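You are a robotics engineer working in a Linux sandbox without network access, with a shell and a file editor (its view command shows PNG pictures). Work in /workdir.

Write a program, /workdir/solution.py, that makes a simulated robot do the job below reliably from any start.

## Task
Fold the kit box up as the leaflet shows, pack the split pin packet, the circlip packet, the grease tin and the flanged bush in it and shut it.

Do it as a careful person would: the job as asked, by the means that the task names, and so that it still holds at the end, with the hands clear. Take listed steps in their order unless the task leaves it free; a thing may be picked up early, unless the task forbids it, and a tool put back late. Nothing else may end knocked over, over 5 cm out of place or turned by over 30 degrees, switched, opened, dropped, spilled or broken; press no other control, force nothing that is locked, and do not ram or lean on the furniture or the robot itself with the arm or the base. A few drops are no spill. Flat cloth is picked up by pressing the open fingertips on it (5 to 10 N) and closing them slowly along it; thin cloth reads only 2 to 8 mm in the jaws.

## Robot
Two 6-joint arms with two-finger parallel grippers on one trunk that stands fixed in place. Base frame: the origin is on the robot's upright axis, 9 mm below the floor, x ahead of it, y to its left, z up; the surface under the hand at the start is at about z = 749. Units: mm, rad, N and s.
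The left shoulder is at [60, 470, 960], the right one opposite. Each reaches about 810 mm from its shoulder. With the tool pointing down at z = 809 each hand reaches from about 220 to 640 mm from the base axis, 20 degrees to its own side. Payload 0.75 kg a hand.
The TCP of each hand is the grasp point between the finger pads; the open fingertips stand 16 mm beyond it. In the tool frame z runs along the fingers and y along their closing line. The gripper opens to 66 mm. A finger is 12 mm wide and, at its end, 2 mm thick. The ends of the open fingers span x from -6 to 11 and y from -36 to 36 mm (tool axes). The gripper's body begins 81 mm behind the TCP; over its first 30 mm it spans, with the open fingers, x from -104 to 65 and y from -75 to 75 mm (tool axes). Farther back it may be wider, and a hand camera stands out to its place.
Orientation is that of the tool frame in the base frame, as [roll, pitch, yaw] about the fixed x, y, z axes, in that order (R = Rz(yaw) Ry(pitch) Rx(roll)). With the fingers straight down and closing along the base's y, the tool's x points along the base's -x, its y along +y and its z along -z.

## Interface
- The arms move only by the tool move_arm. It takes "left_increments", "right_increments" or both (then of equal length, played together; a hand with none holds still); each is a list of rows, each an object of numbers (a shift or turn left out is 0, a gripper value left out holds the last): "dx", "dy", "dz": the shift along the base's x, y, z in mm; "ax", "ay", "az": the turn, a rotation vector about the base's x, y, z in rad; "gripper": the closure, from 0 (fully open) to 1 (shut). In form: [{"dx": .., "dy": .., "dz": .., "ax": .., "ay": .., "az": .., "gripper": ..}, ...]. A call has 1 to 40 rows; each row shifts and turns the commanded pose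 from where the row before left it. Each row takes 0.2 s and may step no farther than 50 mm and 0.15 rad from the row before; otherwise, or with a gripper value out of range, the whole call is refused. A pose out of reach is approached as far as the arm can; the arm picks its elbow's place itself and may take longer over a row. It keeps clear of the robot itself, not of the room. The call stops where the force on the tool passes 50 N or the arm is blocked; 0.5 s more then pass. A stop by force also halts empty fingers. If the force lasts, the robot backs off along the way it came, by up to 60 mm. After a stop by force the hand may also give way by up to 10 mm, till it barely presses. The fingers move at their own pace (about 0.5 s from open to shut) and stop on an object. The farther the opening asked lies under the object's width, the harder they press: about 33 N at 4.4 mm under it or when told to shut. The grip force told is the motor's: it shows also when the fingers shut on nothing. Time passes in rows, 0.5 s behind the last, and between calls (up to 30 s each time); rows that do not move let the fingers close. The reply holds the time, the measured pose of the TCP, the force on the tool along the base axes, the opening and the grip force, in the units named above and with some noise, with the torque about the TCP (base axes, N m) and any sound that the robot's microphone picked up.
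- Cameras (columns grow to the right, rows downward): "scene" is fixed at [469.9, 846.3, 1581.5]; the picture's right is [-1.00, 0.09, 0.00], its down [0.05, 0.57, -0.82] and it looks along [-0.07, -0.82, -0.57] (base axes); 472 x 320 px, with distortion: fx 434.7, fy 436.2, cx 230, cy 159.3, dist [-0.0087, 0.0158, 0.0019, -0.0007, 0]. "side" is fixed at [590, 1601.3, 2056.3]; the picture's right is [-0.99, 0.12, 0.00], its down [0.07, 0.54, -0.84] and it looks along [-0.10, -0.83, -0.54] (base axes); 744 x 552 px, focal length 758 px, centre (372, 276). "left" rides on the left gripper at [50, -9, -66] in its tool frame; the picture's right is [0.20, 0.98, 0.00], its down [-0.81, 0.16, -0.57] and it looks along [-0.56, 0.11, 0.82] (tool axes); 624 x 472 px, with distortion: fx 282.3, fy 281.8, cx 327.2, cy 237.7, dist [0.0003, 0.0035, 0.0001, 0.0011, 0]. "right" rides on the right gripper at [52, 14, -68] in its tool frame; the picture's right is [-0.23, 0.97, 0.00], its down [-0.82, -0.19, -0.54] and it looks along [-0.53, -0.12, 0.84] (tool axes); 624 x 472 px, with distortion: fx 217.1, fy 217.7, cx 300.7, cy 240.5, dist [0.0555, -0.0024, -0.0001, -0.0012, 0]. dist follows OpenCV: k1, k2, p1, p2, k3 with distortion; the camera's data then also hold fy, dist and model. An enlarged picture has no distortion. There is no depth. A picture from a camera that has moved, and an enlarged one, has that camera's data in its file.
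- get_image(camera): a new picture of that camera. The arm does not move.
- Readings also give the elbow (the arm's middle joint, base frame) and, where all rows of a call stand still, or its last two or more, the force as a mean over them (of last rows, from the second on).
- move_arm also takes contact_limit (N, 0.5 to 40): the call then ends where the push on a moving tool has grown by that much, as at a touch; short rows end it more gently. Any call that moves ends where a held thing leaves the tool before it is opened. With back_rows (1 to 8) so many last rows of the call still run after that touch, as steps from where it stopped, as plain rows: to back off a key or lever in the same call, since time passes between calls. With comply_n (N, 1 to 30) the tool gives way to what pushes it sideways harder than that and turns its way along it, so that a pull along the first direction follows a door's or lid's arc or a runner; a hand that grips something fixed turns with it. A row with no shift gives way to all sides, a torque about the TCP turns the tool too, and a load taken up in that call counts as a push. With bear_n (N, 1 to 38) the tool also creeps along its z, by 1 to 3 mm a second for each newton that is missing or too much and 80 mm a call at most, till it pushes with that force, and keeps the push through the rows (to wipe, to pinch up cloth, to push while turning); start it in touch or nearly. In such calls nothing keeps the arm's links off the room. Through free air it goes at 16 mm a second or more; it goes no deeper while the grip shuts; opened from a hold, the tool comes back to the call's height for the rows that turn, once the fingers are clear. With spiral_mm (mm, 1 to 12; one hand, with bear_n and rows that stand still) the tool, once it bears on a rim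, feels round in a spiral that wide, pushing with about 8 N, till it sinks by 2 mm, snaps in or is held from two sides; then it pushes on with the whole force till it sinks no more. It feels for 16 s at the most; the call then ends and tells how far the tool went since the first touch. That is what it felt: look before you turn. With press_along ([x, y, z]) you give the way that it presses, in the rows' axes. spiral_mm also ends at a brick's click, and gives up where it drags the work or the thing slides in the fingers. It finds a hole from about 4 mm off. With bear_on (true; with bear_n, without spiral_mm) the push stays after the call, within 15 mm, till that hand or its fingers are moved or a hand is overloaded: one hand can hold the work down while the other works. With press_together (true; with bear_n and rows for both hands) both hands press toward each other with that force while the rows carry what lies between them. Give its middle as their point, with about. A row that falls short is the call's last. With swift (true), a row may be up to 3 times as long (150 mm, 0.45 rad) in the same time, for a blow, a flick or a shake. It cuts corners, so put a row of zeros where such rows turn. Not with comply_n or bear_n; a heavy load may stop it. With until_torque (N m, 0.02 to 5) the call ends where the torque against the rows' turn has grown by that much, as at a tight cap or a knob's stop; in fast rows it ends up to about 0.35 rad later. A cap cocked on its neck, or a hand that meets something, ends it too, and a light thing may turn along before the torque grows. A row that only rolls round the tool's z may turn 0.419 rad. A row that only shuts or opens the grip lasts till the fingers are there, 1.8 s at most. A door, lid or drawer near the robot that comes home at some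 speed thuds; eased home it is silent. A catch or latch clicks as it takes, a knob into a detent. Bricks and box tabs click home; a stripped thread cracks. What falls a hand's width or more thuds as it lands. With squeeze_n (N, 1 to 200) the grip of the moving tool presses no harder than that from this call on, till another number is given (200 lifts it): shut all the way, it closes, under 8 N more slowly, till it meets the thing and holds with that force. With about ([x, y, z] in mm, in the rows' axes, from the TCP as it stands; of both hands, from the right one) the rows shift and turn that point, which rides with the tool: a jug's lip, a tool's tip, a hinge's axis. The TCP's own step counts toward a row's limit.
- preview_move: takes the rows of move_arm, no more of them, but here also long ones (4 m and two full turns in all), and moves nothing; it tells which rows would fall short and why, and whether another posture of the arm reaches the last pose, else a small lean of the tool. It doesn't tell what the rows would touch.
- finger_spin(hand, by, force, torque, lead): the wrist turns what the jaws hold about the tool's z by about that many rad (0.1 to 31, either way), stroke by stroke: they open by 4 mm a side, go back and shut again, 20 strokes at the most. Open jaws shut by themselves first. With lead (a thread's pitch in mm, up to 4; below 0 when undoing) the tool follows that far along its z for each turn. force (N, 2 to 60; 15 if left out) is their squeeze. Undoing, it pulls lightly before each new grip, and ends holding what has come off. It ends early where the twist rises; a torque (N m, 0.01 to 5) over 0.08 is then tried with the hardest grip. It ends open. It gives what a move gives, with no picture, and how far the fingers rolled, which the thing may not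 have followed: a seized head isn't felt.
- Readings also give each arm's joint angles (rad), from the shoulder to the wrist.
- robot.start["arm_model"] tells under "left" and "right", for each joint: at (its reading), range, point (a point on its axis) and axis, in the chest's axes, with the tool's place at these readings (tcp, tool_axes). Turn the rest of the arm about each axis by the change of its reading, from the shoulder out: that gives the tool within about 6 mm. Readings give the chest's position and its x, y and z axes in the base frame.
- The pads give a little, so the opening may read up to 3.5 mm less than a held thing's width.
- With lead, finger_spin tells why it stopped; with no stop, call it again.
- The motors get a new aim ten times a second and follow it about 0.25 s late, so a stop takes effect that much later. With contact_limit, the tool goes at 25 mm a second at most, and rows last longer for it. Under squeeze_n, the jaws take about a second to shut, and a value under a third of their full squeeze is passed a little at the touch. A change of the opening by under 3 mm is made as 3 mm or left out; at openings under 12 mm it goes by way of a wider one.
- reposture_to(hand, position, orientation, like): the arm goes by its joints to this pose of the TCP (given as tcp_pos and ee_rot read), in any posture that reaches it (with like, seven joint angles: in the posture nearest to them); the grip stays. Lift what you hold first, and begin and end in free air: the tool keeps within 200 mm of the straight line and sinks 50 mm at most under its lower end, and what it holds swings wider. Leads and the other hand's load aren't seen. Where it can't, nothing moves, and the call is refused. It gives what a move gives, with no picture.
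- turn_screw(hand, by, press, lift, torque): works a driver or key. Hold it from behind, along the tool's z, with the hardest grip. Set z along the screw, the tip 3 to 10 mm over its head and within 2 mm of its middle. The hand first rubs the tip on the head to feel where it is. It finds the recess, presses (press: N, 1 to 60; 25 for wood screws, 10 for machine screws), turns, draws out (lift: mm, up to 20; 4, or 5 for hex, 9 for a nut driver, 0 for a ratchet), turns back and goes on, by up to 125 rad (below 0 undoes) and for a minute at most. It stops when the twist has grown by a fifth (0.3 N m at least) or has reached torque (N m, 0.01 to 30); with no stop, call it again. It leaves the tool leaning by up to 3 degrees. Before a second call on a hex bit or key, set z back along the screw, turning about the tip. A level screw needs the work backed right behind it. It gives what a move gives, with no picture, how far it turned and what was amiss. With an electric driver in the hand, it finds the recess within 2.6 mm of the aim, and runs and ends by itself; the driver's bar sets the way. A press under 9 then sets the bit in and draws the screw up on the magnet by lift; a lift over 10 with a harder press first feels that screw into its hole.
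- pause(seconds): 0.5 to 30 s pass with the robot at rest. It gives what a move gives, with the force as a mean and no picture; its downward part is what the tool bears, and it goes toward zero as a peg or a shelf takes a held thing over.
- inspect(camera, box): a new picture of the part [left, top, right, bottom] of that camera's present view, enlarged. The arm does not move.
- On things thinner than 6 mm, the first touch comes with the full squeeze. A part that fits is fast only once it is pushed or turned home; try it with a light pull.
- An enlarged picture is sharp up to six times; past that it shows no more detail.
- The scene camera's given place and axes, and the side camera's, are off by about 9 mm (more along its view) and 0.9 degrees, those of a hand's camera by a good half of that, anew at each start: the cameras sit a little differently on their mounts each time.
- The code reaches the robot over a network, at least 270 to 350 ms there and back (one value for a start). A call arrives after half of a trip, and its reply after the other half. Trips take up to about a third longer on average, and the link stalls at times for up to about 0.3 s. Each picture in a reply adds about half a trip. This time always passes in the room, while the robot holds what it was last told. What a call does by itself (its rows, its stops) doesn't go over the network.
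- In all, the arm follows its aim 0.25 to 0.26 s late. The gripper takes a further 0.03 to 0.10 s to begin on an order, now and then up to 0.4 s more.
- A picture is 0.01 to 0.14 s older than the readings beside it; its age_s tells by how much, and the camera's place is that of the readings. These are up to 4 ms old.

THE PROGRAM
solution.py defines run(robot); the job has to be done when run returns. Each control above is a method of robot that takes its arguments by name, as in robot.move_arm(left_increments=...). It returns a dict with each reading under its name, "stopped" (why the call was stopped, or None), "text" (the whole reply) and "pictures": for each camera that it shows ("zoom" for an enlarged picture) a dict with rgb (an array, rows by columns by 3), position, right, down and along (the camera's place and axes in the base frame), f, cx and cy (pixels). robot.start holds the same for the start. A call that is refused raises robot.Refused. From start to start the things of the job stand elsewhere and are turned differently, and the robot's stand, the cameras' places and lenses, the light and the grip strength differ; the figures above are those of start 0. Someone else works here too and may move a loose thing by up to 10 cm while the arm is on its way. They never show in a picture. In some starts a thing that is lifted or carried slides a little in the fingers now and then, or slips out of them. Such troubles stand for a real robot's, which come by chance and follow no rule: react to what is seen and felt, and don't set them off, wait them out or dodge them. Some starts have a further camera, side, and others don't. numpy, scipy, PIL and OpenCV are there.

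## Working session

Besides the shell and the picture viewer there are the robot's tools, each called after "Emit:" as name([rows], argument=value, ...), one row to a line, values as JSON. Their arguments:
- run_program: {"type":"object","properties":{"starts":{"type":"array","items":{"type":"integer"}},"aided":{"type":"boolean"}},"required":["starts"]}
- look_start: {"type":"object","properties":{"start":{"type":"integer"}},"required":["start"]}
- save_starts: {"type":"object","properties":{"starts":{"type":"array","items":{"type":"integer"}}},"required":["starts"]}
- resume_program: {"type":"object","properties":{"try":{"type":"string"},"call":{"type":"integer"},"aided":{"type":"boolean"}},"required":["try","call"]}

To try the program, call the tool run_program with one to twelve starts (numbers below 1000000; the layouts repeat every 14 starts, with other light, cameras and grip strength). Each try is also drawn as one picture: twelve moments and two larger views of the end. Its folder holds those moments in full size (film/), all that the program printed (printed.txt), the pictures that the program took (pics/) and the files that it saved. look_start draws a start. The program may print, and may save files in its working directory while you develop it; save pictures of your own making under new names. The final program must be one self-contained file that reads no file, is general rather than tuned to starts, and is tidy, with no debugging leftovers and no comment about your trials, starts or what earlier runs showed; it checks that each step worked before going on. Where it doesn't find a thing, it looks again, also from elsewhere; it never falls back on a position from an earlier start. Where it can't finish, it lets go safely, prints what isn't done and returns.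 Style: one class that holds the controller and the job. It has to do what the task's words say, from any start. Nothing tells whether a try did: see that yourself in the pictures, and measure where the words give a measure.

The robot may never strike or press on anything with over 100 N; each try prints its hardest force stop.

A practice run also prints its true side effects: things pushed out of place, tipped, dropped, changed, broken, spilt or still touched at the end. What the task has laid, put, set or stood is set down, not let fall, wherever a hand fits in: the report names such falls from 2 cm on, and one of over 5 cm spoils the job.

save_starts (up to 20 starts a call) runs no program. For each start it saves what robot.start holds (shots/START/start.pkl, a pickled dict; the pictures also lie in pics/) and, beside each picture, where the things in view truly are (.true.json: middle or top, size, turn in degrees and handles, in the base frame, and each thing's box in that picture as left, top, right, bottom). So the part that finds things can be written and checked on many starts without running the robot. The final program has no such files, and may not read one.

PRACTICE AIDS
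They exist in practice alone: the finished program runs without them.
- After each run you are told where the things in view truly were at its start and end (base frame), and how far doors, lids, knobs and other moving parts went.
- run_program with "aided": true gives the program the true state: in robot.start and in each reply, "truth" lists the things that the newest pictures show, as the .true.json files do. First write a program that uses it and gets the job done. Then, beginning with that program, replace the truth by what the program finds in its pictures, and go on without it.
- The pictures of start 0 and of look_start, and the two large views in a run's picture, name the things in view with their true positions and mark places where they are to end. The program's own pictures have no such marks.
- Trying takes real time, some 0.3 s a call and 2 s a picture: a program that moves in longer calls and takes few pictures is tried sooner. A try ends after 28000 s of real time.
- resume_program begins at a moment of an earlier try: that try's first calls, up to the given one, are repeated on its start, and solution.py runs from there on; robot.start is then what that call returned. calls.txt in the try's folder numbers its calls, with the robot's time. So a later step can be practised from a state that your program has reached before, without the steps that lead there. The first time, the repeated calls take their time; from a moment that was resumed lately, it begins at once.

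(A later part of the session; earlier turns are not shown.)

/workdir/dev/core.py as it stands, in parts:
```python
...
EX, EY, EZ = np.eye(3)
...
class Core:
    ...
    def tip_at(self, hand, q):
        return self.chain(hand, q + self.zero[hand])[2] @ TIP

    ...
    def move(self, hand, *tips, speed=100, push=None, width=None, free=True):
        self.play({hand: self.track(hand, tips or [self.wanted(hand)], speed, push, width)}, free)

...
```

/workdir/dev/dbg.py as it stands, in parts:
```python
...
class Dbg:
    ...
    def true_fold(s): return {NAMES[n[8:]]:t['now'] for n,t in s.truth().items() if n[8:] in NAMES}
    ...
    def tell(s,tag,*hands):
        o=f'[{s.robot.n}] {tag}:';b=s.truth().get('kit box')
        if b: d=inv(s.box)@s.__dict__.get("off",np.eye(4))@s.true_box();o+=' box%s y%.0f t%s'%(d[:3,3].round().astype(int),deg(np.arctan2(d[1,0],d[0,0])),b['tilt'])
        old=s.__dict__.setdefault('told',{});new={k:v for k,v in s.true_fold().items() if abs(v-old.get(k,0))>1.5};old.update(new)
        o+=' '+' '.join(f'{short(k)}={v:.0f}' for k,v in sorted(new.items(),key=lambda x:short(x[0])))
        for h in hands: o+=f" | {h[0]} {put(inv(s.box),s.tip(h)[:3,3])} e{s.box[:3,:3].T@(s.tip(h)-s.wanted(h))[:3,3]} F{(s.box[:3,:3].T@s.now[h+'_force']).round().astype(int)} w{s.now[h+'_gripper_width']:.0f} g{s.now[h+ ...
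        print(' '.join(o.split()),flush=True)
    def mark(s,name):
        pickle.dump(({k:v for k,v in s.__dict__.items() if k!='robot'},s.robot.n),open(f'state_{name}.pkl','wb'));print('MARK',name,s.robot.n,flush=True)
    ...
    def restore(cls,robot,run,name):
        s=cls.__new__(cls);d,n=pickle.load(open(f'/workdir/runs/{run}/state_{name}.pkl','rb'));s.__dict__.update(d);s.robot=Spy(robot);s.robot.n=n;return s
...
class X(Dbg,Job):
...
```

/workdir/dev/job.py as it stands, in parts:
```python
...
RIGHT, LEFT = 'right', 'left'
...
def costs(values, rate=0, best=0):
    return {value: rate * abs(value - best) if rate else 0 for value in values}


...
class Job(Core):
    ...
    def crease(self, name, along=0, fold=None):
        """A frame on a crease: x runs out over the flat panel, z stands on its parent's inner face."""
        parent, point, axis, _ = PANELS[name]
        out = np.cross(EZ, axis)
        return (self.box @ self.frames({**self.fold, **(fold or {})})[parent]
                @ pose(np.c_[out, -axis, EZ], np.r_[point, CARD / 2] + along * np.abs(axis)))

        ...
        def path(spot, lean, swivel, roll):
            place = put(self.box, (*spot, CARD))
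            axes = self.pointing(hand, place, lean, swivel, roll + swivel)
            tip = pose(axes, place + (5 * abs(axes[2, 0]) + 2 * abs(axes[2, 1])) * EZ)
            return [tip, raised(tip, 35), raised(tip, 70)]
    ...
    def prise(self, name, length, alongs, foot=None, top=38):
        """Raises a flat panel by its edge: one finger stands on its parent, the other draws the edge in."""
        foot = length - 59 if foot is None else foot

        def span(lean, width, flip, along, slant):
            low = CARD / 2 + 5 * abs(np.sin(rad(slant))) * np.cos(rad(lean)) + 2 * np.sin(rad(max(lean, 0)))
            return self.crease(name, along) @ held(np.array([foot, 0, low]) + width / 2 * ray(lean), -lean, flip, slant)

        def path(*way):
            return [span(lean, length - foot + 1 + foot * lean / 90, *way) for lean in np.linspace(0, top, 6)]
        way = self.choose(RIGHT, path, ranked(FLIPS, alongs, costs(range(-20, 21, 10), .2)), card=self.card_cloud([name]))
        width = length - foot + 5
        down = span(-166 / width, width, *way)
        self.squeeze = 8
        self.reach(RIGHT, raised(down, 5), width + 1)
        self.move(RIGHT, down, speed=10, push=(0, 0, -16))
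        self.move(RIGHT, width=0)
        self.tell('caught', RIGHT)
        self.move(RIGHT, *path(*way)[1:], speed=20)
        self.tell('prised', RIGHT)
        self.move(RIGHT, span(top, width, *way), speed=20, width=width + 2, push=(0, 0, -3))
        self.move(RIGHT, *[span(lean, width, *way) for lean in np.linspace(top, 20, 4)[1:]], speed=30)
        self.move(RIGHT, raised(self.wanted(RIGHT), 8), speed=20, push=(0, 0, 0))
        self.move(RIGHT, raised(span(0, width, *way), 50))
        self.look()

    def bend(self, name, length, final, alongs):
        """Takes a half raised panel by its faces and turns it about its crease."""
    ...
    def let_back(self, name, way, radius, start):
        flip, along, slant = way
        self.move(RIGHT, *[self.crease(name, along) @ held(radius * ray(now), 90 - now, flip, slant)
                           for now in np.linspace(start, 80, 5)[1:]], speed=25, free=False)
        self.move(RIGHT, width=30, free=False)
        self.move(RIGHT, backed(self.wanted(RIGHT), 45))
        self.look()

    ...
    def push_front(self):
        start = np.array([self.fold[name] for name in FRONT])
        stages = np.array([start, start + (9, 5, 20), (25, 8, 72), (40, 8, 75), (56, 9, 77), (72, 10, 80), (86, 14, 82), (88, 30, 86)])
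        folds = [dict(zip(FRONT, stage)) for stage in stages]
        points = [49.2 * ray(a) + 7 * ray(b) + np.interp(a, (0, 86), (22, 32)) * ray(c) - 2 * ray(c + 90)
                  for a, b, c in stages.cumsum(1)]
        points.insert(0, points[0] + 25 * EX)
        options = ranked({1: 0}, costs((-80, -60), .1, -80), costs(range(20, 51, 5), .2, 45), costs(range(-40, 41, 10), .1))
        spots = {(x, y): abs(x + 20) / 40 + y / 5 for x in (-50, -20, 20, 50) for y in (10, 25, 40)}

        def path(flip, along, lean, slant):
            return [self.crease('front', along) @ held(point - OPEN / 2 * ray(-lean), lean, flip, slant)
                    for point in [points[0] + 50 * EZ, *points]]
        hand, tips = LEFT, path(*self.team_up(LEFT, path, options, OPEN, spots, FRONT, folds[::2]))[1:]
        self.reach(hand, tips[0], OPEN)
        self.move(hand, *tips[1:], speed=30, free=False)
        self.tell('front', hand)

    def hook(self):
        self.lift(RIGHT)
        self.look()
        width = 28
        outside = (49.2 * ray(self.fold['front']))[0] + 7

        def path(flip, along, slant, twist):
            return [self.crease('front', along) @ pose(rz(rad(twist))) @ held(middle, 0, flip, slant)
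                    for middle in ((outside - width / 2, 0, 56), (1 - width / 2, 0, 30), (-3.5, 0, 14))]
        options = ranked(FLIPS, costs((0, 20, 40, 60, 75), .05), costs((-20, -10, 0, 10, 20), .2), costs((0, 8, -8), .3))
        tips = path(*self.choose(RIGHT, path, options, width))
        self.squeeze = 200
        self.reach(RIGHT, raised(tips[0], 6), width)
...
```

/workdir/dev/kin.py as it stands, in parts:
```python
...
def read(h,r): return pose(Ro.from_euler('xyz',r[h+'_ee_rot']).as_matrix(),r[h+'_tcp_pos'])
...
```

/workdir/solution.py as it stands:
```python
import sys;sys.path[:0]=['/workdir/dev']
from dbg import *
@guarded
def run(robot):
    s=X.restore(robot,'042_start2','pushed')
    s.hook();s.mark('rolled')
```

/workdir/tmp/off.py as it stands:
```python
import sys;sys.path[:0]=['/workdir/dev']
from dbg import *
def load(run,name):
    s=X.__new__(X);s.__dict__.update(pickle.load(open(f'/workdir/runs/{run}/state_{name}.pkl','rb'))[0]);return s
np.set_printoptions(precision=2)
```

Emit:
resume_program(try="042_start2", call=240, aided=true)

```text
start 2: the program ran to its end; ended at 604 s after 21 calls; force stops 0; side effects: kit box front is still touched; kit box inner is still touched; picture: runs/049_start2/film.png
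truly, at the start (base frame, mm): kit box middle [290.0, -85.0, 749.0], turned -145.0 degrees; split pin packet middle [535.0, 150.0, 761.0], turned 52.0 degrees; kit box inside top [291.0, -86.0, 751.0], turned -145.0 degrees; circlip packet middle [494.0, 91.0, 761.0], turned -48.0 degrees; grease tin middle [477.0, 223.0, 760.0], turned 92.0 degrees; flanged bush middle [405.0, 114.0, 760.0], turned 146.0 degrees; kit box back wall middle [345.0, -164.0, 749.0], turned to -0.0 degrees (shut 90.0, open 0.0); kit box left side middle [393.0, -12.0, 749.0], turned to 0.0 degrees (shut 90.0, open 0.0); kit box left back ear middle [448.0, -91.0, 749.0], turned to 0.0 degrees (shut 90.0, open 0.0); kit box front wall middle [234.0, -6.0, 749.0], turned to -0.0 degrees (shut 90.0, open 0.0); kit box left front ear middle [337.0, 67.0, 749.0], turned to -0.0 degrees (shut 90.0, open 0.0); kit box wall top middle [218.0, 17.0, 749.0], turned to -0.0 degrees (shut 90.0, open 0.0); kit box lid middle [397.0, -238.0, 749.0], turned to -0.0 degrees (shut 90.0, open 0.0); kit box right side middle [186.0, -157.0, 749.0], turned to 0.0 degrees (shut 90.0, open 0.0); kit box right back ear middle [242.0, -236.0, 749.0], turned to 0.0 degrees (shut 90.0, open 0.0); kit box left lid wing middle [494.0, -174.0, 749.0], turned to 0.0 degrees (shut 90.0, open 0.0)
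truly, at the end (base frame, mm): kit box middle [394.0, -188.0, 749.0], turned -140.0 degrees; split pin packet middle [535.0, 150.0, 761.0], turned 52.0 degrees; kit box inside top [395.0, -189.0, 751.0], turned -140.0 degrees; circlip packet middle [494.0, 91.0, 761.0], turned -48.0 degrees; grease tin middle [477.0, 223.0, 760.0], turned 92.0 degrees; flanged bush middle [405.0, 114.0, 760.0], turned 146.0 degrees; kit box right front ear middle [294.0, -183.0, 775.0], turned to 89.5 degrees (shut 90.0, open 0.0); kit box right side middle [316.0, -254.0, 774.0], turned to 87.7 degrees (shut 90.0, open 0.0); kit box inner wall middle [357.0, -144.0, 781.0], turned to 108.5 degrees (shut 90.0, open 0.0); kit box front wall middle [347.0, -133.0, 774.0], turned to 88.6 degrees (shut 90.0, open 0.0); kit box wall top middle [349.0, -134.0, 801.0], turned to 46.9 degrees (shut 90.0, open 0.0); kit box right back ear middle [384.0, -293.0, 775.0], turned to 78.8 degrees (shut 90.0, open 0.0); kit box left front ear middle [406.0, -88.0, 775.0], turned to 89.5 degrees (shut 90.0, open 0.0); kit box back wall middle [457.0, -261.0, 749.0], turned to -0.0 degrees (shut 90.0, open 0.0); kit box left side middle [472.0, -121.0, 774.0], turned to 87.7 degrees (shut 90.0, open 0.0); kit box left back ear middle [499.0, -194.0, 775.0], turned to 80.2 degrees (shut 90.0, open 0.0)
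truly, parts that move: kit box back wall turns from 90 (shut) to 0 (open) degrees: -0 at the start, -1.4 to -0 on the way, -0 at the end; kit box left side turns from 90 (shut) to 0 (open) degrees: 0 at the start, 0 to 87.8 on the way, 87.7 at the end; kit box left back ear turns from 90 (shut) to 0 (open) degrees: 0 at the start, 0 to 80.3 on the way, 80.2 at the end; kit box front wall turns from 90 (shut) to 0 (open) degrees: -0 at the start, -0 to 91.1 on the way, 88.6 at the end; kit box left front ear turns from 90 (shut) to 0 (open) degrees: -0 at the start, -0 to 93.4 on the way, 89.5 at the end; kit box wall top turns from 90 (shut) to 0 (open) degrees: -0 at the start, -0 to 60.1 on the way, 46.9 at the end; kit box lid turns from 90 (shut) to 0 (open) degrees: -0 at the start, -0 to -0 on the way, -0 at the end; kit box right side turns from 90 (shut) to 0 (open) degrees: 0 at the start, 0 to 87.8 on the way, 87.7 at the end
[243] look [ 398. -188.] -133: box[0 0 0] y-0 t0 inner=85
  choose r (-1, 60, 10, -8) platform 9
[247] hook: box[0 0 0] y-0 t0 Ls=80 inner=92 | r [ 66.2 -64. 55.1] e[ 5.1 -0.2 -2.4] F[-2 0 12] w28 g0
[248] hook: box[-4 1 0] y-0 t0 Lfe=92 Ls=83 Rs=83 inner=104 top=21 | r [ 58.7 -57.9 43.9] e[-3.1 0.7 12.4] F[ 6 0 38] w28 g1
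MARK hooked 255
[256] hook: box[1 6 2] y-4 t1 Lfe=90 Ls=88 Rfe=90 Rs=88 inner=121 top=58 | r [ 62.9 -65.5 20.1] e[2.5 2.5 4.6] F[12 2 31] w9 g32
[258] hook: box[0 6 2] y-4 t1 top=60 | r [ 62.4 -65.7 19.9] e[1.9 2.4 4.4] F[11 2 36] w8 g32
MARK squeezed 258
[259] hook: box[-3 6 1] y-5 t0 inner=119 | r [ 57.7 -67.2 19.8] e[-2.8 0.8 4.3] F[ 5 1 13] w8 g32
[261] hook: box[-2 -1 0] y-7 t0 front=89 inner=108 top=47 | r [ 57.7 -67.2 17.7] e[-2.8 0.8 2.2] F[2 1 1] w26 g0
MARK rolled 261
```

```bash
cd /workdir && for r in 036 037 038 039; do echo == $r; tail -n +5 runs/${r}_start2/solution.py | head -30; cut -c1-170 runs/${r}_start2/printed.txt; done
```

```text
== 036
    s=X.restore(robot,'035_start2','ears')
    al=costs((-85,-25,0,25,85),.02)
    s.prise('inner',47.1,al);way,r=s.bend('inner',47.1,90,al)
    flip,along,slant=way
    fs=[dict(zip(FRONT,f)) for f in np.linspace((0,45,45),(55,40,40),6)]
    s.move(R,*[s.crease('inner',along,f)@held(r*ray(f['inner']),90-f['inner'],flip,slant) for f in fs],speed=25,free=False);s.tell('lifted',R);s.snap('a')
    fs=[dict(zip(FRONT,f)) for f in np.linspace((55,40,40),(30,25,25),4)]
    s.move(R,*[s.crease('inner',along,f)@held(r*ray(f['inner']),90-f['inner'],flip,slant) for f in fs],speed=25,free=False)
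    s.move(R,width=30,free=False);s.move(R,backed(s.wanted(R),40));s.look();s.mark('inner')
    s.push_front();s.mark('pushed')
  choose r (1, 25, -10) card 13
[214] caught: box[ 0 -7 -1] y-0 t0 front=-0 | r [ 26.6 -152.4 1.4] e[ 1.6 -4.6 0.1] F[ 0 -1 20] w55 g6
[215] prised: box[ 0 -6 -1] y-0 t0 inner=15 top=28 | r [ 26.4 -144.8 18.9] e[ 1.4 -7.2 -1.9] F[ 2 -5 19] w52 g8
[220] look [ 392. -180.] -133: box[0 0 0] y-0 t0 inner=-1 top=8
  choose r (1, -25, 0, 10)  18
[225] pinched: box[0 0 0] y-0 t0 | r [ -24.9 -129. 53.3] e[ 0.1 -0.4 -0.3] F[-2 0 -2] w0 g24
[226] bent: box[0 0 0] y-0 t0 | r [ -25.1 -121.1 52.9] e[-0.1 -1. -0.2] F[-4 -1 -1] w0 g25
[227] lifted: box[0 0 0] y-0 t0 | r [-25.1 -63.8 84. ] e[-0.1 -0.8 -0.9] F[ 3 -2 1] w0 g25
[232] look [ 392. -180.] -133: box[0 0 0] y-0 t0
MARK inner 232
  choose l (35, -20, 0) wrist 9
  choose r ((-20, 150), 0, 0, 0)  18
ERROR RuntimeError('a move fell short (stopped in row 1 (left hand): the force on the tool passed its limit at 68 N (the readings are from after the stop); the commanded 
== 037
    s=X.restore(robot,'035_start2','ears')
    al=costs((-85,-25,0,25,85),.02)
    s.prise('inner',47.1,al,-1,44);assert s.fold['inner']>10;way,r=s.bend('inner',47.1,90,al)
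    flip,along,slant=way
    fs=[dict(zip(FRONT,f)) for f in np.linspace((0,45,45),(55,40,40),6)]
    s.move(R,*[s.crease('inner',along,f)@held(r*ray(f['inner']),90-f['inner'],flip,slant) for f in fs],speed=25,free=False);s.tell('lifted',R);s.snap('a')
    fs=[dict(zip(FRONT,f)) for f in np.linspace((55,40,40),(30,25,25),4)]
    s.move(R,*[s.crease('inner',along,f)@held(r*ray(f['inner']),90-f['inner'],flip,slant) for f in fs],speed=25,free=False)
    s.move(R,width=30,free=False);s.move(R,backed(s.wanted(R),40));s.look();s.mark('inner')
    s.push_front();s.mark('pushed')
  choose r (1, 0, 0) bench 1
[215] caught: box[ 0 -3 0] y-0 t0 | r [ -1. -153.3 0.5] e[-1. -0.1 0.1] F[ 0 1 18] w44 g9
[216] prised: box[-1 -2 -1] y1 t0 front=-0 inner=38 top=7 | r [ -0. -145.3 18.5] e[-0. -0.9 -1.6] F[-1 -3 17] w44 g8
[221] look [ 391. -181.] -132: box[0 0 0] y0 t0 Ls=82 inner=14 top=-0
  choose r (1, -25, 0, 5)  18
[226] pinched: box[1 2 0] y0 t0 | r [ -25.5 -131.9 38.7] e[-0.5 -0.9 -1.6] F[-5 -1 -2] w0 g4
[227] bent: box[1 2 0] y0 t0 | r [ -25.7 -129. 39.7] e[-0.7 -0.9 -0.7] F[-4 -1 -2] w0 g4
[228] lifted: box[1 2 0] y0 t0 | r [-24.5 -72.1 74.7] e[ 0.5 -0.5 -1.7] F[ 4 -1 0] w0 g4
[233] look [ 392. -183.] -132: box[0 0 0] y0 t0
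MARK inner 233
ERROR RuntimeError("the left hand has no room {'limits': 9, 'bench': 77, 'platform': 54}") [('run', 14), ('push_front', 327), ('team_up', 271), ('choose', 111)]
== 038
    s=X.restore(robot,'035_start2','ears')
    al=costs((-85,-25,0,25,85),.02)
    s.prise('inner',47.1,al,-1,44);s.mark('prised');way,r=s.bend('inner',47.1,90,al)
    flip,along,slant=way;assert s.true_fold()['inner']>20
    fs=[dict(zip(FRONT,f)) for f in np.linspace((0,45,45),(55,40,40),6)]
    s.move(R,*[s.crease('inner',along,f)@held(r*ray(f['inner']),90-f['inner'],flip,slant) for f in fs],speed=25,free=False);s.tell('lifted',R);s.snap('a')
    fs=[dict(zip(FRONT,f)) for f in np.linspace((55,40,40),(30,25,25),4)]
    s.move(R,*[s.crease('inner',along,f)@held(r*ray(f['inner']),90-f['inner'],flip,slant) for f in fs],speed=25,free=False)
    s.move(R,width=30,free=False);s.move(R,backed(s.wanted(R),40));s.look();s.mark('inner')
    s.push_front();s.mark('pushed')
  choose r (1, 0, 0) bench 1
[215] caught: box[ 0 -3 0] y-0 t0 | r [ -0.9 -153.5 0.5] e[-0.9 -0.3 0.1] F[ 0 1 19] w44 g9
[216] prised: box[-1 -2 -1] y1 t0 front=-0 inner=38 top=7 | r [ 0.4 -145.1 18.6] e[ 0.4 -0.7 -1.6] F[-2 -3 16] w44 g8
[221] look [ 392. -181.] -132: box[0 0 0] y0 t0 Ls=82 inner=14 top=-0
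MARK prised 221
  choose r (1, -25, 0, 5)  18
[223] at: box[0 0 0] y0 t0 | r [ -24.3 -157.2 5.5] e[ 0.7 -0.2 0.1] F[1 0 1] w55 g0
[224] shut: box[0 0 0] y0 t0 inner=18 | r [ -26. -159.2 8.5] e[-1. -2.2 3.1] F[ 0 -1 11] w22 g32
[225] 1: box[-1 -1 0] y-1 t0 inner=29 top=6 | r [ -28.6 -159.5 21.1] e[-3.6 1. 5.5] F[0 1 2] w11 g32
[226] pinched: box[-1 -2 0] y-1 t0 inner=67 top=12 | r [ -27.2 -133.8 43.2] e[-2.2 -2.9 3.3] F[-5 -1 1] w2 g31
[227] bent: box[-1 -1 0] y-1 t0 inner=74 | r [ -27.5 -129.9 43. ] e[-2.5 -1.8 2.9] F[-3 -2 1] w2 g32
[228] lifted: box[-1 19 16] y0 t9 back=6 front=10 inner=104 top=11 | r [-25.8 -75.2 76.4] e[-0.8 -3.4 0.3] F[ 4 -3 1] w2 g32
[233] look [ 397. -188.] -133: box[0 0 0] y-0 t0 back=0 front=0 inner=54 top=1
MARK inner 233
  choose l (45, -20, 0) wrist 13
  choose r ((-20, 150), 0, 0, 0)  18
[241] front: box[-1 4 28] y-0 t18 back=11 front=6 inner=59 lid=7 | l [ -59.1 -120.2 67.6] e[ 5.9 -3.2 -0.4] F[ 0 -6 1] w0 g25
[243] front: box[ 5 13 15] y-0 t12 Lfe=91 Ls=78 front=91 inner=54 lid=0 | l [-54.6 -50.7 78.9] e[10.4 -2.7 2.4] F[ 0 -8 2] w0 g25
[245] front: box[ 4 12 9] y-0 t7 Lfe=155 Ls=66 back=7 front=109 top=10 | l [-54.4 -38.2 63.9] e[10.6 -1.5 8.8] F[ -4 -19 10] w0 g25
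MARK pushed 246
== 039
    s=X.restore(robot,'038_start2','prised')
    way,r=s.bend('inner',47.1,100,costs((-85,-25,0,25,85),.02))
    s.let_back('inner',way,r,100)
    s.mark('inner')
    s.push_front();s.mark('pushed');s.hook()
  choose r (1, -25, 0, 5)  18
[226] pinched: box[ 0 -1 0] y-1 t0 inner=67 top=12 | r [ -26.9 -133.9 42.4] e[-1.9 -2.9 2.5] F[-3 -1 2] w2 g32
[227] bent: box[-1 -2 0] y-1 t0 inner=85 | r [ -27.1 -122.3 42.4] e[-2.1 -1. 2.8] F[-3 0 1] w2 g33
[231] look [ 398. -188.] -133: box[0 0 0] y-0 t0 inner=43 top=1
MARK inner 231
  choose l (45, -20, 0) card 13
  choose r ((20, 25), 0, -60, 0) card 13
[241] front: box[ 2 11 0] y-0 t0 front=2 inner=66 | l [ -58.3 -117.6 59.5] e[1.7 3.4 7.8] F[ 0 -1 0] w0 g25
[243] front: box[ 2 11 0] y-0 t0 inner=43 | l [-60.7 -82.3 67.4] e[-0.7 2.1 -1.2] F[-1 -3 1] w0 g25
[245] front: box[ 2 11 0] y-0 t0 | l [-61.4 -44. 61. ] e[-1.4 1.9 -1.6] F[-1 -4 2] w0 g25
[247] front: box[ 2 11 0] y-0 t0 | l [-60.8 -39.7 49.2] e[-0.8 2.6 -0.8] F[ 0 -3 2] w0 g25
MARK pushed 248
[251] look [ 401. -196.] -133: box[0 0 0] y-0 t0
ERROR RuntimeError("the right hand has no room {'thing': 10, 'platform': 17, 'limits': 3}") [('run', 9), ('hook', 343), ('choose', 111)]
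```

```bash
cd /workdir
python3 - <<'E'
s=open('dev/job.py').read()
s=s.replace("stages = np.array([start, start + (9, 5, 20), (25, 8, 72), (40, 8, 75), (56, 9, 77), (72, 10, 80), (86, 14, 82), (88, 30, 86)])",
"stages = np.array([start, start + (9, 20, 5), (25, 74, 6), (40, 77, 6), (56, 80, 6), (72, 83, 7), (86, 88, 8), (88, 98, 18)])")
s=s.replace("np.interp(a, (0, 86), (22, 32))","np.interp(a, (0, 86), (18, 26))")
s=s.replace("for middle in ((outside - width / 2, 0, 56), (1 - width / 2, 0, 30), (-3.5, 0, 14))]","for middle in ((outside - width / 2, 0, 50), (2 - width / 2, 0, 27), (-3.5, 0, 14))]")
s=s.replace("        width = 28\n","        width = 36\n")
open('dev/job.py','w').write(s)
E
cat > solution.py <<'E'
import sys;sys.path[:0]=['/workdir/dev']
from dbg import *
@guarded
def run(robot):
    s=X.restore(robot,'035_start2','ears')
    al=costs((-85,-25,0,25,85),.02)
    s.prise('top',54.1,al,-5,48);s.mark('prised');assert s.fold['top']>10
    way,r=s.bend('top',54.1,105,al)
    s.let_back('top',way,r,105);s.mark('inner');assert s.fold['top']>35
    s.push_front();s.mark('pushed');assert s.true_fold()['front']>80
    s.hook();s.mark('rolled')
E
```

```text
(no output)
```

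Emit:
resume_program(try="035_start2", call=210, aided=true)

```text
start 2: the program ran to its end; ended at 517 s after 11 calls; force stops 0; side effects: none; picture: runs/050_start2/film.png
truly, at the start (base frame, mm): kit box middle [290.0, -85.0, 749.0], turned -145.0 degrees; split pin packet middle [535.0, 150.0, 761.0], turned 52.0 degrees; kit box inside top [291.0, -86.0, 751.0], turned -145.0 degrees; circlip packet middle [494.0, 91.0, 761.0], turned -48.0 degrees; grease tin middle [477.0, 223.0, 760.0], turned 92.0 degrees; flanged bush middle [405.0, 114.0, 760.0], turned 146.0 degrees; kit box back wall middle [345.0, -164.0, 749.0], turned to -0.0 degrees (shut 90.0, open 0.0); kit box left side middle [393.0, -12.0, 749.0], turned to 0.0 degrees (shut 90.0, open 0.0); kit box left back ear middle [448.0, -91.0, 749.0], turned to 0.0 degrees (shut 90.0, open 0.0); kit box front wall middle [234.0, -6.0, 749.0], turned to -0.0 degrees (shut 90.0, open 0.0); kit box left front ear middle [337.0, 67.0, 749.0], turned to -0.0 degrees (shut 90.0, open 0.0); kit box wall top middle [218.0, 17.0, 749.0], turned to -0.0 degrees (shut 90.0, open 0.0); kit box lid middle [397.0, -238.0, 749.0], turned to -0.0 degrees (shut 90.0, open 0.0); kit box right side middle [186.0, -157.0, 749.0], turned to 0.0 degrees (shut 90.0, open 0.0); kit box right back ear middle [242.0, -236.0, 749.0], turned to 0.0 degrees (shut 90.0, open 0.0); kit box left lid wing middle [494.0, -174.0, 749.0], turned to 0.0 degrees (shut 90.0, open 0.0)
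truly, at the end (base frame, mm): kit box middle [392.0, -188.0, 749.0], turned -133.0 degrees; split pin packet middle [535.0, 150.0, 761.0], turned 52.0 degrees; kit box inside top [393.0, -190.0, 751.0], turned -133.0 degrees; circlip packet middle [494.0, 91.0, 761.0], turned -48.0 degrees; grease tin middle [477.0, 223.0, 760.0], turned 92.0 degrees; flanged bush middle [405.0, 114.0, 760.0], turned 146.0 degrees; kit box inner wall middle [282.0, -86.0, 756.0], turned to 14.9 degrees (shut 90.0, open 0.0); kit box wall top middle [301.0, -104.0, 749.0], turned to 0.0 degrees (shut 90.0, open 0.0); kit box front wall middle [322.0, -123.0, 749.0], turned to -0.0 degrees (shut 90.0, open 0.0); kit box left front ear middle [390.0, -82.0, 778.0], turned to 78.9 degrees (shut 90.0, open 0.0); kit box right front ear middle [286.0, -195.0, 778.0], turned to 79.5 degrees (shut 90.0, open 0.0); kit box left side middle [464.0, -111.0, 774.0], turned to 81.8 degrees (shut 90.0, open 0.0); kit box right side middle [321.0, -266.0, 774.0], turned to 81.1 degrees (shut 90.0, open 0.0); kit box left back ear middle [499.0, -181.0, 777.0], turned to 80.4 degrees (shut 90.0, open 0.0); kit box right back ear middle [393.0, -296.0, 778.0], turned to 79.0 degrees (shut 90.0, open 0.0); kit box back wall middle [463.0, -254.0, 749.0], turned to 0.0 degrees (shut 90.0, open 0.0)
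truly, parts that move: kit box back wall turns from 90 (shut) to 0 (open) degrees: -0 at the start, -0.8 to 0.6 on the way, 0 at the end; kit box left side turns from 90 (shut) to 0 (open) degrees: 0 at the start, 0 to 137.5 on the way, 81.8 at the end; kit box left back ear turns from 90 (shut) to 0 (open) degrees: 0 at the start, -4.5 to 138.9 on the way, 80.4 at the end; kit box front wall turns from 90 (shut) to 0 (open) degrees: -0 at the start, -3 to 0.6 on the way, -0 at the end; kit box left front ear turns from 90 (shut) to 0 (open) degrees: -0 at the start, -4.3 to 136.3 on the way, 78.9 at the end; kit box wall top turns from 90 (shut) to 0 (open) degrees: -0 at the start, -1.4 to 10.3 on the way, 0 at the end; kit box lid turns from 90 (shut) to 0 (open) degrees: -0 at the start, -0 to 0.2 on the way, 0 at the end; kit box right side turns from 90 (shut) to 0 (open) degrees: 0 at the start, 0 to 136.6 on the way, 81.1 at the end
  choose r (1, 0, 0) card 10
[215] caught: box[ 0 -3 0] y-0 t0 | r [ 0. -152.1 0.6] e[ 0. -4.4 0.3] F[ 2 -2 19] w48 g6
[216] prised: box[-1 1 -1] y2 t0 front=-0 inner=40 top=10 | r [ 2.8 -139.8 19.8] e[ 2.8 -4.4 -4.9] F[-2 -4 15] w46 g6
[221] look [ 397. -186.] -133: box[0 0 0] y-0 t0 Ls=82 inner=15 top=0
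MARK prised 221
ERROR AssertionError() [('run', 7)]
```

```bash
cd /workdir && python3 - <<'E'
s=open('dev/job.py').read()
s=s.replace("""        self.move(RIGHT, width=0)
        self.tell('caught', RIGHT)""","""        self.move(RIGHT, width=length + 2)
        self.tell('caught', RIGHT)""")
open('dev/job.py','w').write(s)
E
sed -i 's/al,-5,48/al,-6,48/' solution.py
```

```text
(no output)
```

Emit:
resume_program(try="035_start2", call=210, aided=true)

```text
start 2: the program ran to its end; ended at 513 s after 11 calls; force stops 0; side effects: none; picture: runs/051_start2/film.png
truly, at the start (base frame, mm): kit box middle [290.0, -85.0, 749.0], turned -145.0 degrees; split pin packet middle [535.0, 150.0, 761.0], turned 52.0 degrees; kit box inside top [291.0, -86.0, 751.0], turned -145.0 degrees; circlip packet middle [494.0, 91.0, 761.0], turned -48.0 degrees; grease tin middle [477.0, 223.0, 760.0], turned 92.0 degrees; flanged bush middle [405.0, 114.0, 760.0], turned 146.0 degrees; kit box back wall middle [345.0, -164.0, 749.0], turned to -0.0 degrees (shut 90.0, open 0.0); kit box left side middle [393.0, -12.0, 749.0], turned to 0.0 degrees (shut 90.0, open 0.0); kit box left back ear middle [448.0, -91.0, 749.0], turned to 0.0 degrees (shut 90.0, open 0.0); kit box front wall middle [234.0, -6.0, 749.0], turned to -0.0 degrees (shut 90.0, open 0.0); kit box left front ear middle [337.0, 67.0, 749.0], turned to -0.0 degrees (shut 90.0, open 0.0); kit box wall top middle [218.0, 17.0, 749.0], turned to -0.0 degrees (shut 90.0, open 0.0); kit box lid middle [397.0, -238.0, 749.0], turned to -0.0 degrees (shut 90.0, open 0.0); kit box right side middle [186.0, -157.0, 749.0], turned to 0.0 degrees (shut 90.0, open 0.0); kit box right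 back ear middle [242.0, -236.0, 749.0], turned to 0.0 degrees (shut 90.0, open 0.0); kit box left lid wing middle [494.0, -174.0, 749.0], turned to 0.0 degrees (shut 90.0, open 0.0)
truly, at the end (base frame, mm): kit box middle [391.0, -189.0, 749.0], turned -133.0 degrees; split pin packet middle [535.0, 150.0, 761.0], turned 52.0 degrees; kit box inside top [392.0, -190.0, 751.0], turned -133.0 degrees; circlip packet middle [494.0, 91.0, 761.0], turned -48.0 degrees; grease tin middle [477.0, 223.0, 760.0], turned 92.0 degrees; flanged bush middle [405.0, 114.0, 760.0], turned 146.0 degrees; kit box inner wall middle [279.0, -86.0, 750.0], turned to 0.3 degrees (shut 90.0, open 0.0); kit box wall top middle [299.0, -105.0, 749.0], turned to 0.4 degrees (shut 90.0, open 0.0); kit box front wall middle [320.0, -123.0, 749.0], turned to -0.1 degrees (shut 90.0, open 0.0); kit box left front ear middle [388.0, -82.0, 778.0], turned to 79.0 degrees (shut 90.0, open 0.0); kit box right front ear middle [285.0, -195.0, 778.0], turned to 79.6 degrees (shut 90.0, open 0.0); kit box left side middle [462.0, -111.0, 774.0], turned to 81.9 degrees (shut 90.0, open 0.0); kit box right side middle [320.0, -266.0, 774.0], turned to 81.1 degrees (shut 90.0, open 0.0); kit box left back ear middle [497.0, -180.0, 777.0], turned to 80.5 degrees (shut 90.0, open 0.0); kit box right back ear middle [392.0, -296.0, 778.0], turned to 79.1 degrees (shut 90.0, open 0.0); kit box back wall middle [462.0, -254.0, 749.0], turned to 0.0 degrees (shut 90.0, open 0.0)
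truly, parts that move: kit box back wall turns from 90 (shut) to 0 (open) degrees: -0 at the start, -0 to 0.2 on the way, 0 at the end; kit box left side turns from 90 (shut) to 0 (open) degrees: 0 at the start, 0 to 81.9 on the way, 81.9 at the end; kit box left back ear turns from 90 (shut) to 0 (open) degrees: 0 at the start, 0 to 80.5 on the way, 80.5 at the end; kit box front wall turns from 90 (shut) to 0 (open) degrees: -0 at the start, -1 to -0 on the way, -0.1 at the end; kit box left front ear turns from 90 (shut) to 0 (open) degrees: -0 at the start, -0 to 79 on the way, 79 at the end; kit box wall top turns from 90 (shut) to 0 (open) degrees: -0 at the start, -0 to 0.5 on the way, 0.4 at the end; kit box lid turns from 90 (shut) to 0 (open) degrees: -0 at the start, -0 to -0 on the way, 0 at the end; kit box right side turns from 90 (shut) to 0 (open) degrees: 0 at the start, 0 to 81.1 on the way, 81.1 at the end
  choose r (1, 0, 0) card 11
[215] caught: box[ 0 -1 -1] y-0 t0 | r [ -0.8 -152.3 0.6] e[-0.8 -5.1 0.3] F[ 2 -2 16] w56 g1
[216] prised: box[ 1 1 -1] y-0 t0 front=-0 | r [ 2.1 -139.9 21.7] e[ 2.1 -5.5 -3.3] F[-1 -4 17] w54 g0
[221] look [ 396. -187.] -133: box[0 0 0] y-0 t0
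MARK prised 221
ERROR AssertionError() [('run', 7)]
```

```bash
cd /workdir && cat tmp/tips.py; cat > tmp/a.py <<'E'
from off import *
import sys
def tilt(run,st,ns):
    s=load(*st)
    f=open(f'/workdir/runs/{run}/lag.pkl','rb')
    while True:
        try: d=pickle.load(f)
        except EOFError: break
        if d['n'] in ns:
            T=inv(s.box)@s.tip_at(d['h'],d['q']);print(run,d['n'],T[:3,3],'y',T[:3,1]*60,d['p'])
for r in ('036','038','050','051'): tilt(r+'_start2',('035_start2','ears'),(213,214,215))
print(load('035_start2','ears').push)
E
cd tmp; python3 a.py; cut -c1-150 ../runs/033_start2/printed.txt
```

```text
import sys;sys.path[:0]=['/workdir/dev']
from dbg import *
run,st,a,b=sys.argv[1:5]
s=X.__new__(X);s.__dict__.update(pickle.load(open(st,'rb'))[0])
f=open(f'runs/{run}/lag.pkl','rb')
while 1:
    try:r=pickle.load(f)
    except EOFError:break
    if int(a)<=r['n']<=int(b):
        T=s.tip_at(r['h'],r['q']);print(r['n'],r['h'],T[:3,3],'y tilt %.2f x tilt %.1f'%(deg(np.arcsin(T[2,1])),deg(np.arcsin(T[2,0]))),np.round(r['q'],2).tolist(),r['e']*1e3,r['t'])
036_start2 213 [  26.13 -146.92    1.78] y [  0.65 -59.93  -2.82] [  0.   0. -16.]
036_start2 214 [  26.61 -152.38    1.35] y [  0.52 -59.93  -2.77] [  0.   0. -16.]
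036_start2 215 [  26.41 -144.83   18.91] y [  0.97 -48.37  35.48] [  0.   0. -16.]
038_start2 213 [  -0.09 -153.19    5.48] y [  0.26 -59.87  -3.88] [0. 0. 0.]
038_start2 214 [  -0.92 -153.85    0.44] y [  0.02 -59.9   -3.46] [  0.   0. -16.]
038_start2 215 [  -0.95 -153.47    0.46] y [  0.18 -59.89  -3.57] [  0.   0. -16.]
050_start2 213 [   0.28 -146.97    5.09] y [  0.05 -59.89  -3.68] [0. 0. 0.]
050_start2 214 [   0.09 -148.25    0.76] y [  0.7  -59.9   -3.37] [  0.   0. -16.]
050_start2 215 [   0.01 -152.08    0.55] y [  0.57 -59.91  -3.28] [  0.   0. -16.]
051_start2 213 [   0.25 -146.38    4.85] y [ -0.12 -59.9   -3.38] [0. 0. 0.]
051_start2 214 [  -0.94 -147.5     0.71] y [  0.48 -59.91  -3.28] [  0.   0. -16.]
051_start2 215 [  -0.76 -152.31    0.57] y [  0.34 -59.91  -3.21] [  0.   0. -16.]
{'left': array([0., 0., 0.]), 'right': array([0., 0., 0.])}
  choose r (1, 0, -10) limits 10
[96] caught: box[-3 0 0] y-0 t0 | r [-123.4 2. 2.1] e[ 0.3 2. -0.3] F[ 2 -1 18] w58 g8
[97] prised: box[0 0 0] y-0 t0 Ls=18 | r [-105.5 1.6 9.9] e[ 8.2 1.6 -12.2] F[ 1 -1 4] w17 g0
[102] look [ 387. -185.] -132: box[0 0 0] y0 t0 Ls=18
  choose r (1, 0, -10, 0) limits 12
[110] pinched: box[17 4 3] y2 t1 Ls=64 Rs=1 | r [-101.2 -1.2 38.2] e[-0.2 -1.2 0.1] F[-2 0 -1] w7 g16
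[111] bent: box[-5 4 1] y0 t0 Lbe=-3 Lfe=-2 Ls=137 Rs=1 | r [-77.4 2. 27.1] e[-3.1 2. 1.1] F[0 1 2] w2 g32
[116] look [ 388. -185.] -132: box[0 0 0] y0 t0 Lbe=-1 Lfe=-1 Ls=80 Rs=1
  choose r (1, 0, 0)  18
[120] caught: box[1 0 0] y0 t0 Ls=80 Rs=1 | r [123.6 -0.4 2.2] e[-0.1 -0.4 0.7] F[ 1 0 18] w58 g9
[121] prised: box[ 1 -1 0] y0 t0 Ls=80 Rs=50 | r [114.3 -0.2 20.5] e[ 0.5 -0.2 -0.9] F[10 0 22] w54 g5
[126] look [ 390. -183.] -132: box[0 0 0] y0 t0 Ls=80 Rs=21
  choose r (-1, 0, 0, 5) limits 15
[131] pinched: box[-20 0 2] y0 t1 Ls=80 Rs=56 | r [104.4 -0.7 35.9] e[ 0.4 -0.7 -0.2] F[1 0 1] w7 g18
[132] bent: box[-2 -1 0] y0 t0 Lbe=-1 Lfe=-1 Ls=80 Rbe=-1 Rfe=-1 Rs=136 | r [73.6 0.3 26.9] e[-2.1 0.3 2.2] F[ 3 -1 6] w2 g32
[137] look [ 392. -181.] -133: box[0 0 0] y-0 t0 Ls=80 Rbe=-1 Rfe=-1 Rs=79
MARK sides 137
```

```bash
cd /workdir && python3 - <<'E'
s=open('dev/job.py').read()
s=s.replace("down = span(-166 / width, width, *way)\n        self.squeeze = 8","down = span(-130 / width, width, *way)\n        self.squeeze = 13")
s=s.replace("self.move(RIGHT, down, speed=10, push=(0, 0, -16))","self.move(RIGHT, down, speed=10, push=(0, 0, -24))")
s=s.replace("self.move(RIGHT, width=length + 2)","self.move(RIGHT, width=length)")
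open('dev/job.py','w').write(s)
E
```

```text
(no output)
```

Emit:
resume_program(try="035_start2", call=210, aided=true)

```text
start 2: the program ran to its end; ended at 517 s after 10 calls; force stops 0; side effects: none; picture: runs/052_start2/film.png
truly, at the start (base frame, mm): kit box middle [290.0, -85.0, 749.0], turned -145.0 degrees; split pin packet middle [535.0, 150.0, 761.0], turned 52.0 degrees; kit box inside top [291.0, -86.0, 751.0], turned -145.0 degrees; circlip packet middle [494.0, 91.0, 761.0], turned -48.0 degrees; grease tin middle [477.0, 223.0, 760.0], turned 92.0 degrees; flanged bush middle [405.0, 114.0, 760.0], turned 146.0 degrees; kit box back wall middle [345.0, -164.0, 749.0], turned to -0.0 degrees (shut 90.0, open 0.0); kit box left side middle [393.0, -12.0, 749.0], turned to 0.0 degrees (shut 90.0, open 0.0); kit box left back ear middle [448.0, -91.0, 749.0], turned to 0.0 degrees (shut 90.0, open 0.0); kit box front wall middle [234.0, -6.0, 749.0], turned to -0.0 degrees (shut 90.0, open 0.0); kit box left front ear middle [337.0, 67.0, 749.0], turned to -0.0 degrees (shut 90.0, open 0.0); kit box wall top middle [218.0, 17.0, 749.0], turned to -0.0 degrees (shut 90.0, open 0.0); kit box lid middle [397.0, -238.0, 749.0], turned to -0.0 degrees (shut 90.0, open 0.0); kit box right side middle [186.0, -157.0, 749.0], turned to 0.0 degrees (shut 90.0, open 0.0); kit box right back ear middle [242.0, -236.0, 749.0], turned to 0.0 degrees (shut 90.0, open 0.0); kit box left lid wing middle [494.0, -174.0, 749.0], turned to 0.0 degrees (shut 90.0, open 0.0)
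truly, at the end (base frame, mm): kit box middle [394.0, -193.0, 750.0], turned -135.0 degrees; split pin packet middle [535.0, 150.0, 761.0], turned 52.0 degrees; kit box inside top [395.0, -194.0, 751.0], turned -135.0 degrees; circlip packet middle [494.0, 91.0, 761.0], turned -48.0 degrees; grease tin middle [477.0, 223.0, 760.0], turned 92.0 degrees; flanged bush middle [405.0, 114.0, 760.0], turned 146.0 degrees; kit box inner wall middle [288.0, -86.0, 755.0], turned to 13.6 degrees (shut 90.0, open 0.0); kit box wall top middle [307.0, -105.0, 749.0], turned to 1.7 degrees (shut 90.0, open 0.0); kit box front wall middle [326.0, -125.0, 750.0], turned to -1.0 degrees (shut 90.0, open 0.0); kit box left front ear middle [396.0, -86.0, 778.0], turned to 78.7 degrees (shut 90.0, open 0.0); kit box right front ear middle [288.0, -195.0, 779.0], turned to 79.3 degrees (shut 90.0, open 0.0); kit box left side middle [469.0, -119.0, 774.0], turned to 81.8 degrees (shut 90.0, open 0.0); kit box right side middle [320.0, -267.0, 774.0], turned to 81.1 degrees (shut 90.0, open 0.0); kit box left back ear middle [501.0, -189.0, 777.0], turned to 80.1 degrees (shut 90.0, open 0.0); kit box right back ear middle [391.0, -300.0, 778.0], turned to 78.7 degrees (shut 90.0, open 0.0); kit box back wall middle [462.0, -261.0, 749.0], turned to 0.2 degrees (shut 90.0, open 0.0)
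truly, parts that move: kit box back wall turns from 90 (shut) to 0 (open) degrees: -0 at the start, -0 to 0.2 on the way, 0.2 at the end; kit box left side turns from 90 (shut) to 0 (open) degrees: 0 at the start, 0 to 81.9 on the way, 81.8 at the end; kit box left back ear turns from 90 (shut) to 0 (open) degrees: 0 at the start, 0 to 80.5 on the way, 80.1 at the end; kit box front wall turns from 90 (shut) to 0 (open) degrees: -0 at the start, -1.3 to -0 on the way, -1 at the end; kit box left front ear turns from 90 (shut) to 0 (open) degrees: -0 at the start, -0 to 79 on the way, 78.7 at the end; kit box wall top turns from 90 (shut) to 0 (open) degrees: -0 at the start, -0 to 1.7 on the way, 1.7 at the end; kit box lid turns from 90 (shut) to 0 (open) degrees: -0 at the start, -0 to -0 on the way, 0 at the end; kit box right side turns from 90 (shut) to 0 (open) degrees: 0 at the start, 0 to 81.1 on the way, 81.1 at the end
  choose r (1, 0, 0) card 11
[214] caught: box[-1 -5 -1] y-0 t0 front=-0 | r [ 3.4 -147.8 0.5] e[ 3.4 -0.6 -0.1] F[ 1 0 27] w59 g12
[215] prised: box[0 3 0] y1 t0 Ls=82 inner=14 | r [ 5.2 -139.8 20.1] e[ 5.2 -5.3 -4.8] F[ 1 -6 30] w50 g0
[220] look [ 399. -191.] -135: box[0 0 0] y-0 t0 top=2
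MARK prised 220
ERROR AssertionError() [('run', 7)]
```

```bash
cd /workdir && python3 - <<'E'
s=open('dev/job.py').read()
s=s.replace("self.squeeze = 13","self.squeeze = 6")
s=s.replace("push=(0, 0, -24))","push=(0, 0, -27))")
s=s.replace("""        self.move(RIGHT, *path(*way)[1:], speed=20)
        self.tell('prised', RIGHT)""","""        tips = path(*way)
        self.move(RIGHT, *tips[1:3], speed=20, push=-27 * EZ - 4 * self.crease(name)[:3, 0])
        self.tell('prised', RIGHT)
        self.move(RIGHT, *tips[3:], speed=20)
        self.tell('prised', RIGHT)""")
open('dev/job.py','w').write(s)
E
```

```text
(no output)
```

Emit:
resume_program(try="035_start2", call=210, aided=true)

```text
start 2: the program ran to its end; ended at 517 s after 11 calls; force stops 0; side effects: none; picture: runs/053_start2/film.png
truly, at the start (base frame, mm): kit box middle [290.0, -85.0, 749.0], turned -145.0 degrees; split pin packet middle [535.0, 150.0, 761.0], turned 52.0 degrees; kit box inside top [291.0, -86.0, 751.0], turned -145.0 degrees; circlip packet middle [494.0, 91.0, 761.0], turned -48.0 degrees; grease tin middle [477.0, 223.0, 760.0], turned 92.0 degrees; flanged bush middle [405.0, 114.0, 760.0], turned 146.0 degrees; kit box back wall middle [345.0, -164.0, 749.0], turned to -0.0 degrees (shut 90.0, open 0.0); kit box left side middle [393.0, -12.0, 749.0], turned to 0.0 degrees (shut 90.0, open 0.0); kit box left back ear middle [448.0, -91.0, 749.0], turned to 0.0 degrees (shut 90.0, open 0.0); kit box front wall middle [234.0, -6.0, 749.0], turned to -0.0 degrees (shut 90.0, open 0.0); kit box left front ear middle [337.0, 67.0, 749.0], turned to -0.0 degrees (shut 90.0, open 0.0); kit box wall top middle [218.0, 17.0, 749.0], turned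 to -0.0 degrees (shut 90.0, open 0.0); kit box lid middle [397.0, -238.0, 749.0], turned to -0.0 degrees (shut 90.0, open 0.0); kit box right side middle [186.0, -157.0, 749.0], turned to 0.0 degrees (shut 90.0, open 0.0); kit box right back ear middle [242.0, -236.0, 749.0], turned to 0.0 degrees (shut 90.0, open 0.0); kit box left lid wing middle [494.0, -174.0, 749.0], turned to 0.0 degrees (shut 90.0, open 0.0)
truly, at the end (base frame, mm): kit box middle [384.0, -187.0, 749.0], turned -136.0 degrees; split pin packet middle [535.0, 150.0, 761.0], turned 52.0 degrees; kit box inside top [385.0, -188.0, 751.0], turned -136.0 degrees; circlip packet middle [494.0, 91.0, 761.0], turned -48.0 degrees; grease tin middle [477.0, 223.0, 760.0], turned 92.0 degrees; flanged bush middle [405.0, 114.0, 760.0], turned 146.0 degrees; kit box inner wall middle [279.0, -78.0, 750.0], turned to 0.6 degrees (shut 90.0, open 0.0); kit box wall top middle [298.0, -97.0, 749.0], turned to 1.2 degrees (shut 90.0, open 0.0); kit box front wall middle [317.0, -117.0, 749.0], turned to -0.0 degrees (shut 90.0, open 0.0); kit box left front ear middle [388.0, -81.0, 778.0], turned to 79.0 degrees (shut 90.0, open 0.0); kit box right front ear middle [278.0, -187.0, 778.0], turned to 79.6 degrees (shut 90.0, open 0.0); kit box left side middle [460.0, -114.0, 774.0], turned to 81.9 degrees (shut 90.0, open 0.0); kit box right side middle [308.0, -260.0, 774.0], turned to 81.1 degrees (shut 90.0, open 0.0); kit box left back ear middle [491.0, -185.0, 777.0], turned to 80.5 degrees (shut 90.0, open 0.0); kit box right back ear middle [379.0, -294.0, 778.0], turned to 79.1 degrees (shut 90.0, open 0.0); kit box back wall middle [451.0, -256.0, 749.0], turned to -0.0 degrees (shut 90.0,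 open 0.0)
truly, parts that move: kit box back wall turns from 90 (shut) to 0 (open) degrees: -0 at the start, -0 to 0.2 on the way, -0 at the end; kit box left side turns from 90 (shut) to 0 (open) degrees: 0 at the start, 0 to 81.9 on the way, 81.9 at the end; kit box left back ear turns from 90 (shut) to 0 (open) degrees: 0 at the start, 0 to 80.5 on the way, 80.5 at the end; kit box front wall turns from 90 (shut) to 0 (open) degrees: -0 at the start, -1.2 to -0 on the way, -0 at the end; kit box left front ear turns from 90 (shut) to 0 (open) degrees: -0 at the start, -0 to 79 on the way, 79 at the end; kit box wall top turns from 90 (shut) to 0 (open) degrees: -0 at the start, -0 to 1.2 on the way, 1.2 at the end; kit box lid turns from 90 (shut) to 0 (open) degrees: -0 at the start, -0 to -0 on the way, 0 at the end; kit box right side turns from 90 (shut) to 0 (open) degrees: 0 at the start, 0 to 81.1 on the way, 81.1 at the end
  choose r (1, 0, 0) card 11
[214] caught: box[ 0 -1 -1] y-0 t0 front=-0 | r [ 2.4 -147.1 0.5] e[ 2.4 0.1 -0.1] F[-1 1 30] w64 g5
[215] prised: box[ 0 -1 -1] y-0 t0 | r [ 3.3 -141.2 9.8] e[ 3.3 1.9 -2.5] F[-2 -9 25] w54 g0
[216] prised: box[ 0 -1 -1] y-0 t0 | r [ 3.5 -133.3 20.1] e[ 3.5 1.2 -4.8] F[ 2 -9 31] w50 g0
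[221] look [ 389. -185.] -136: box[0 0 0] y-0 t0
MARK prised 221
ERROR AssertionError() [('run', 7)]
```

```bash
cd /workdir && python3 - <<'E'
s=open('dev/job.py').read()
s=s.replace("self.squeeze = 6","self.squeeze = 11")
s=s.replace("push=(0, 0, -27))","push=(0, 0, -20))")
s=s.replace("""        tips = path(*way)
        self.move(RIGHT, *tips[1:3], speed=20, push=-27 * EZ - 4 * self.crease(name)[:3, 0])
        self.tell('prised', RIGHT)
        self.move(RIGHT, *tips[3:], speed=20)""","""        tips = path(*way)
        self.move(RIGHT, tips[1], speed=20, push=-28 * EZ - 4 * self.crease(name)[:3, 0])
        self.tell('prised', RIGHT)
        self.squeeze = 7
        self.move(RIGHT, *tips[2:4], speed=20)
        self.tell('prised', RIGHT)
        self.move(RIGHT, *tips[4:], speed=20)""")
open('dev/job.py','w').write(s)
E
```

```text
(no output)
```

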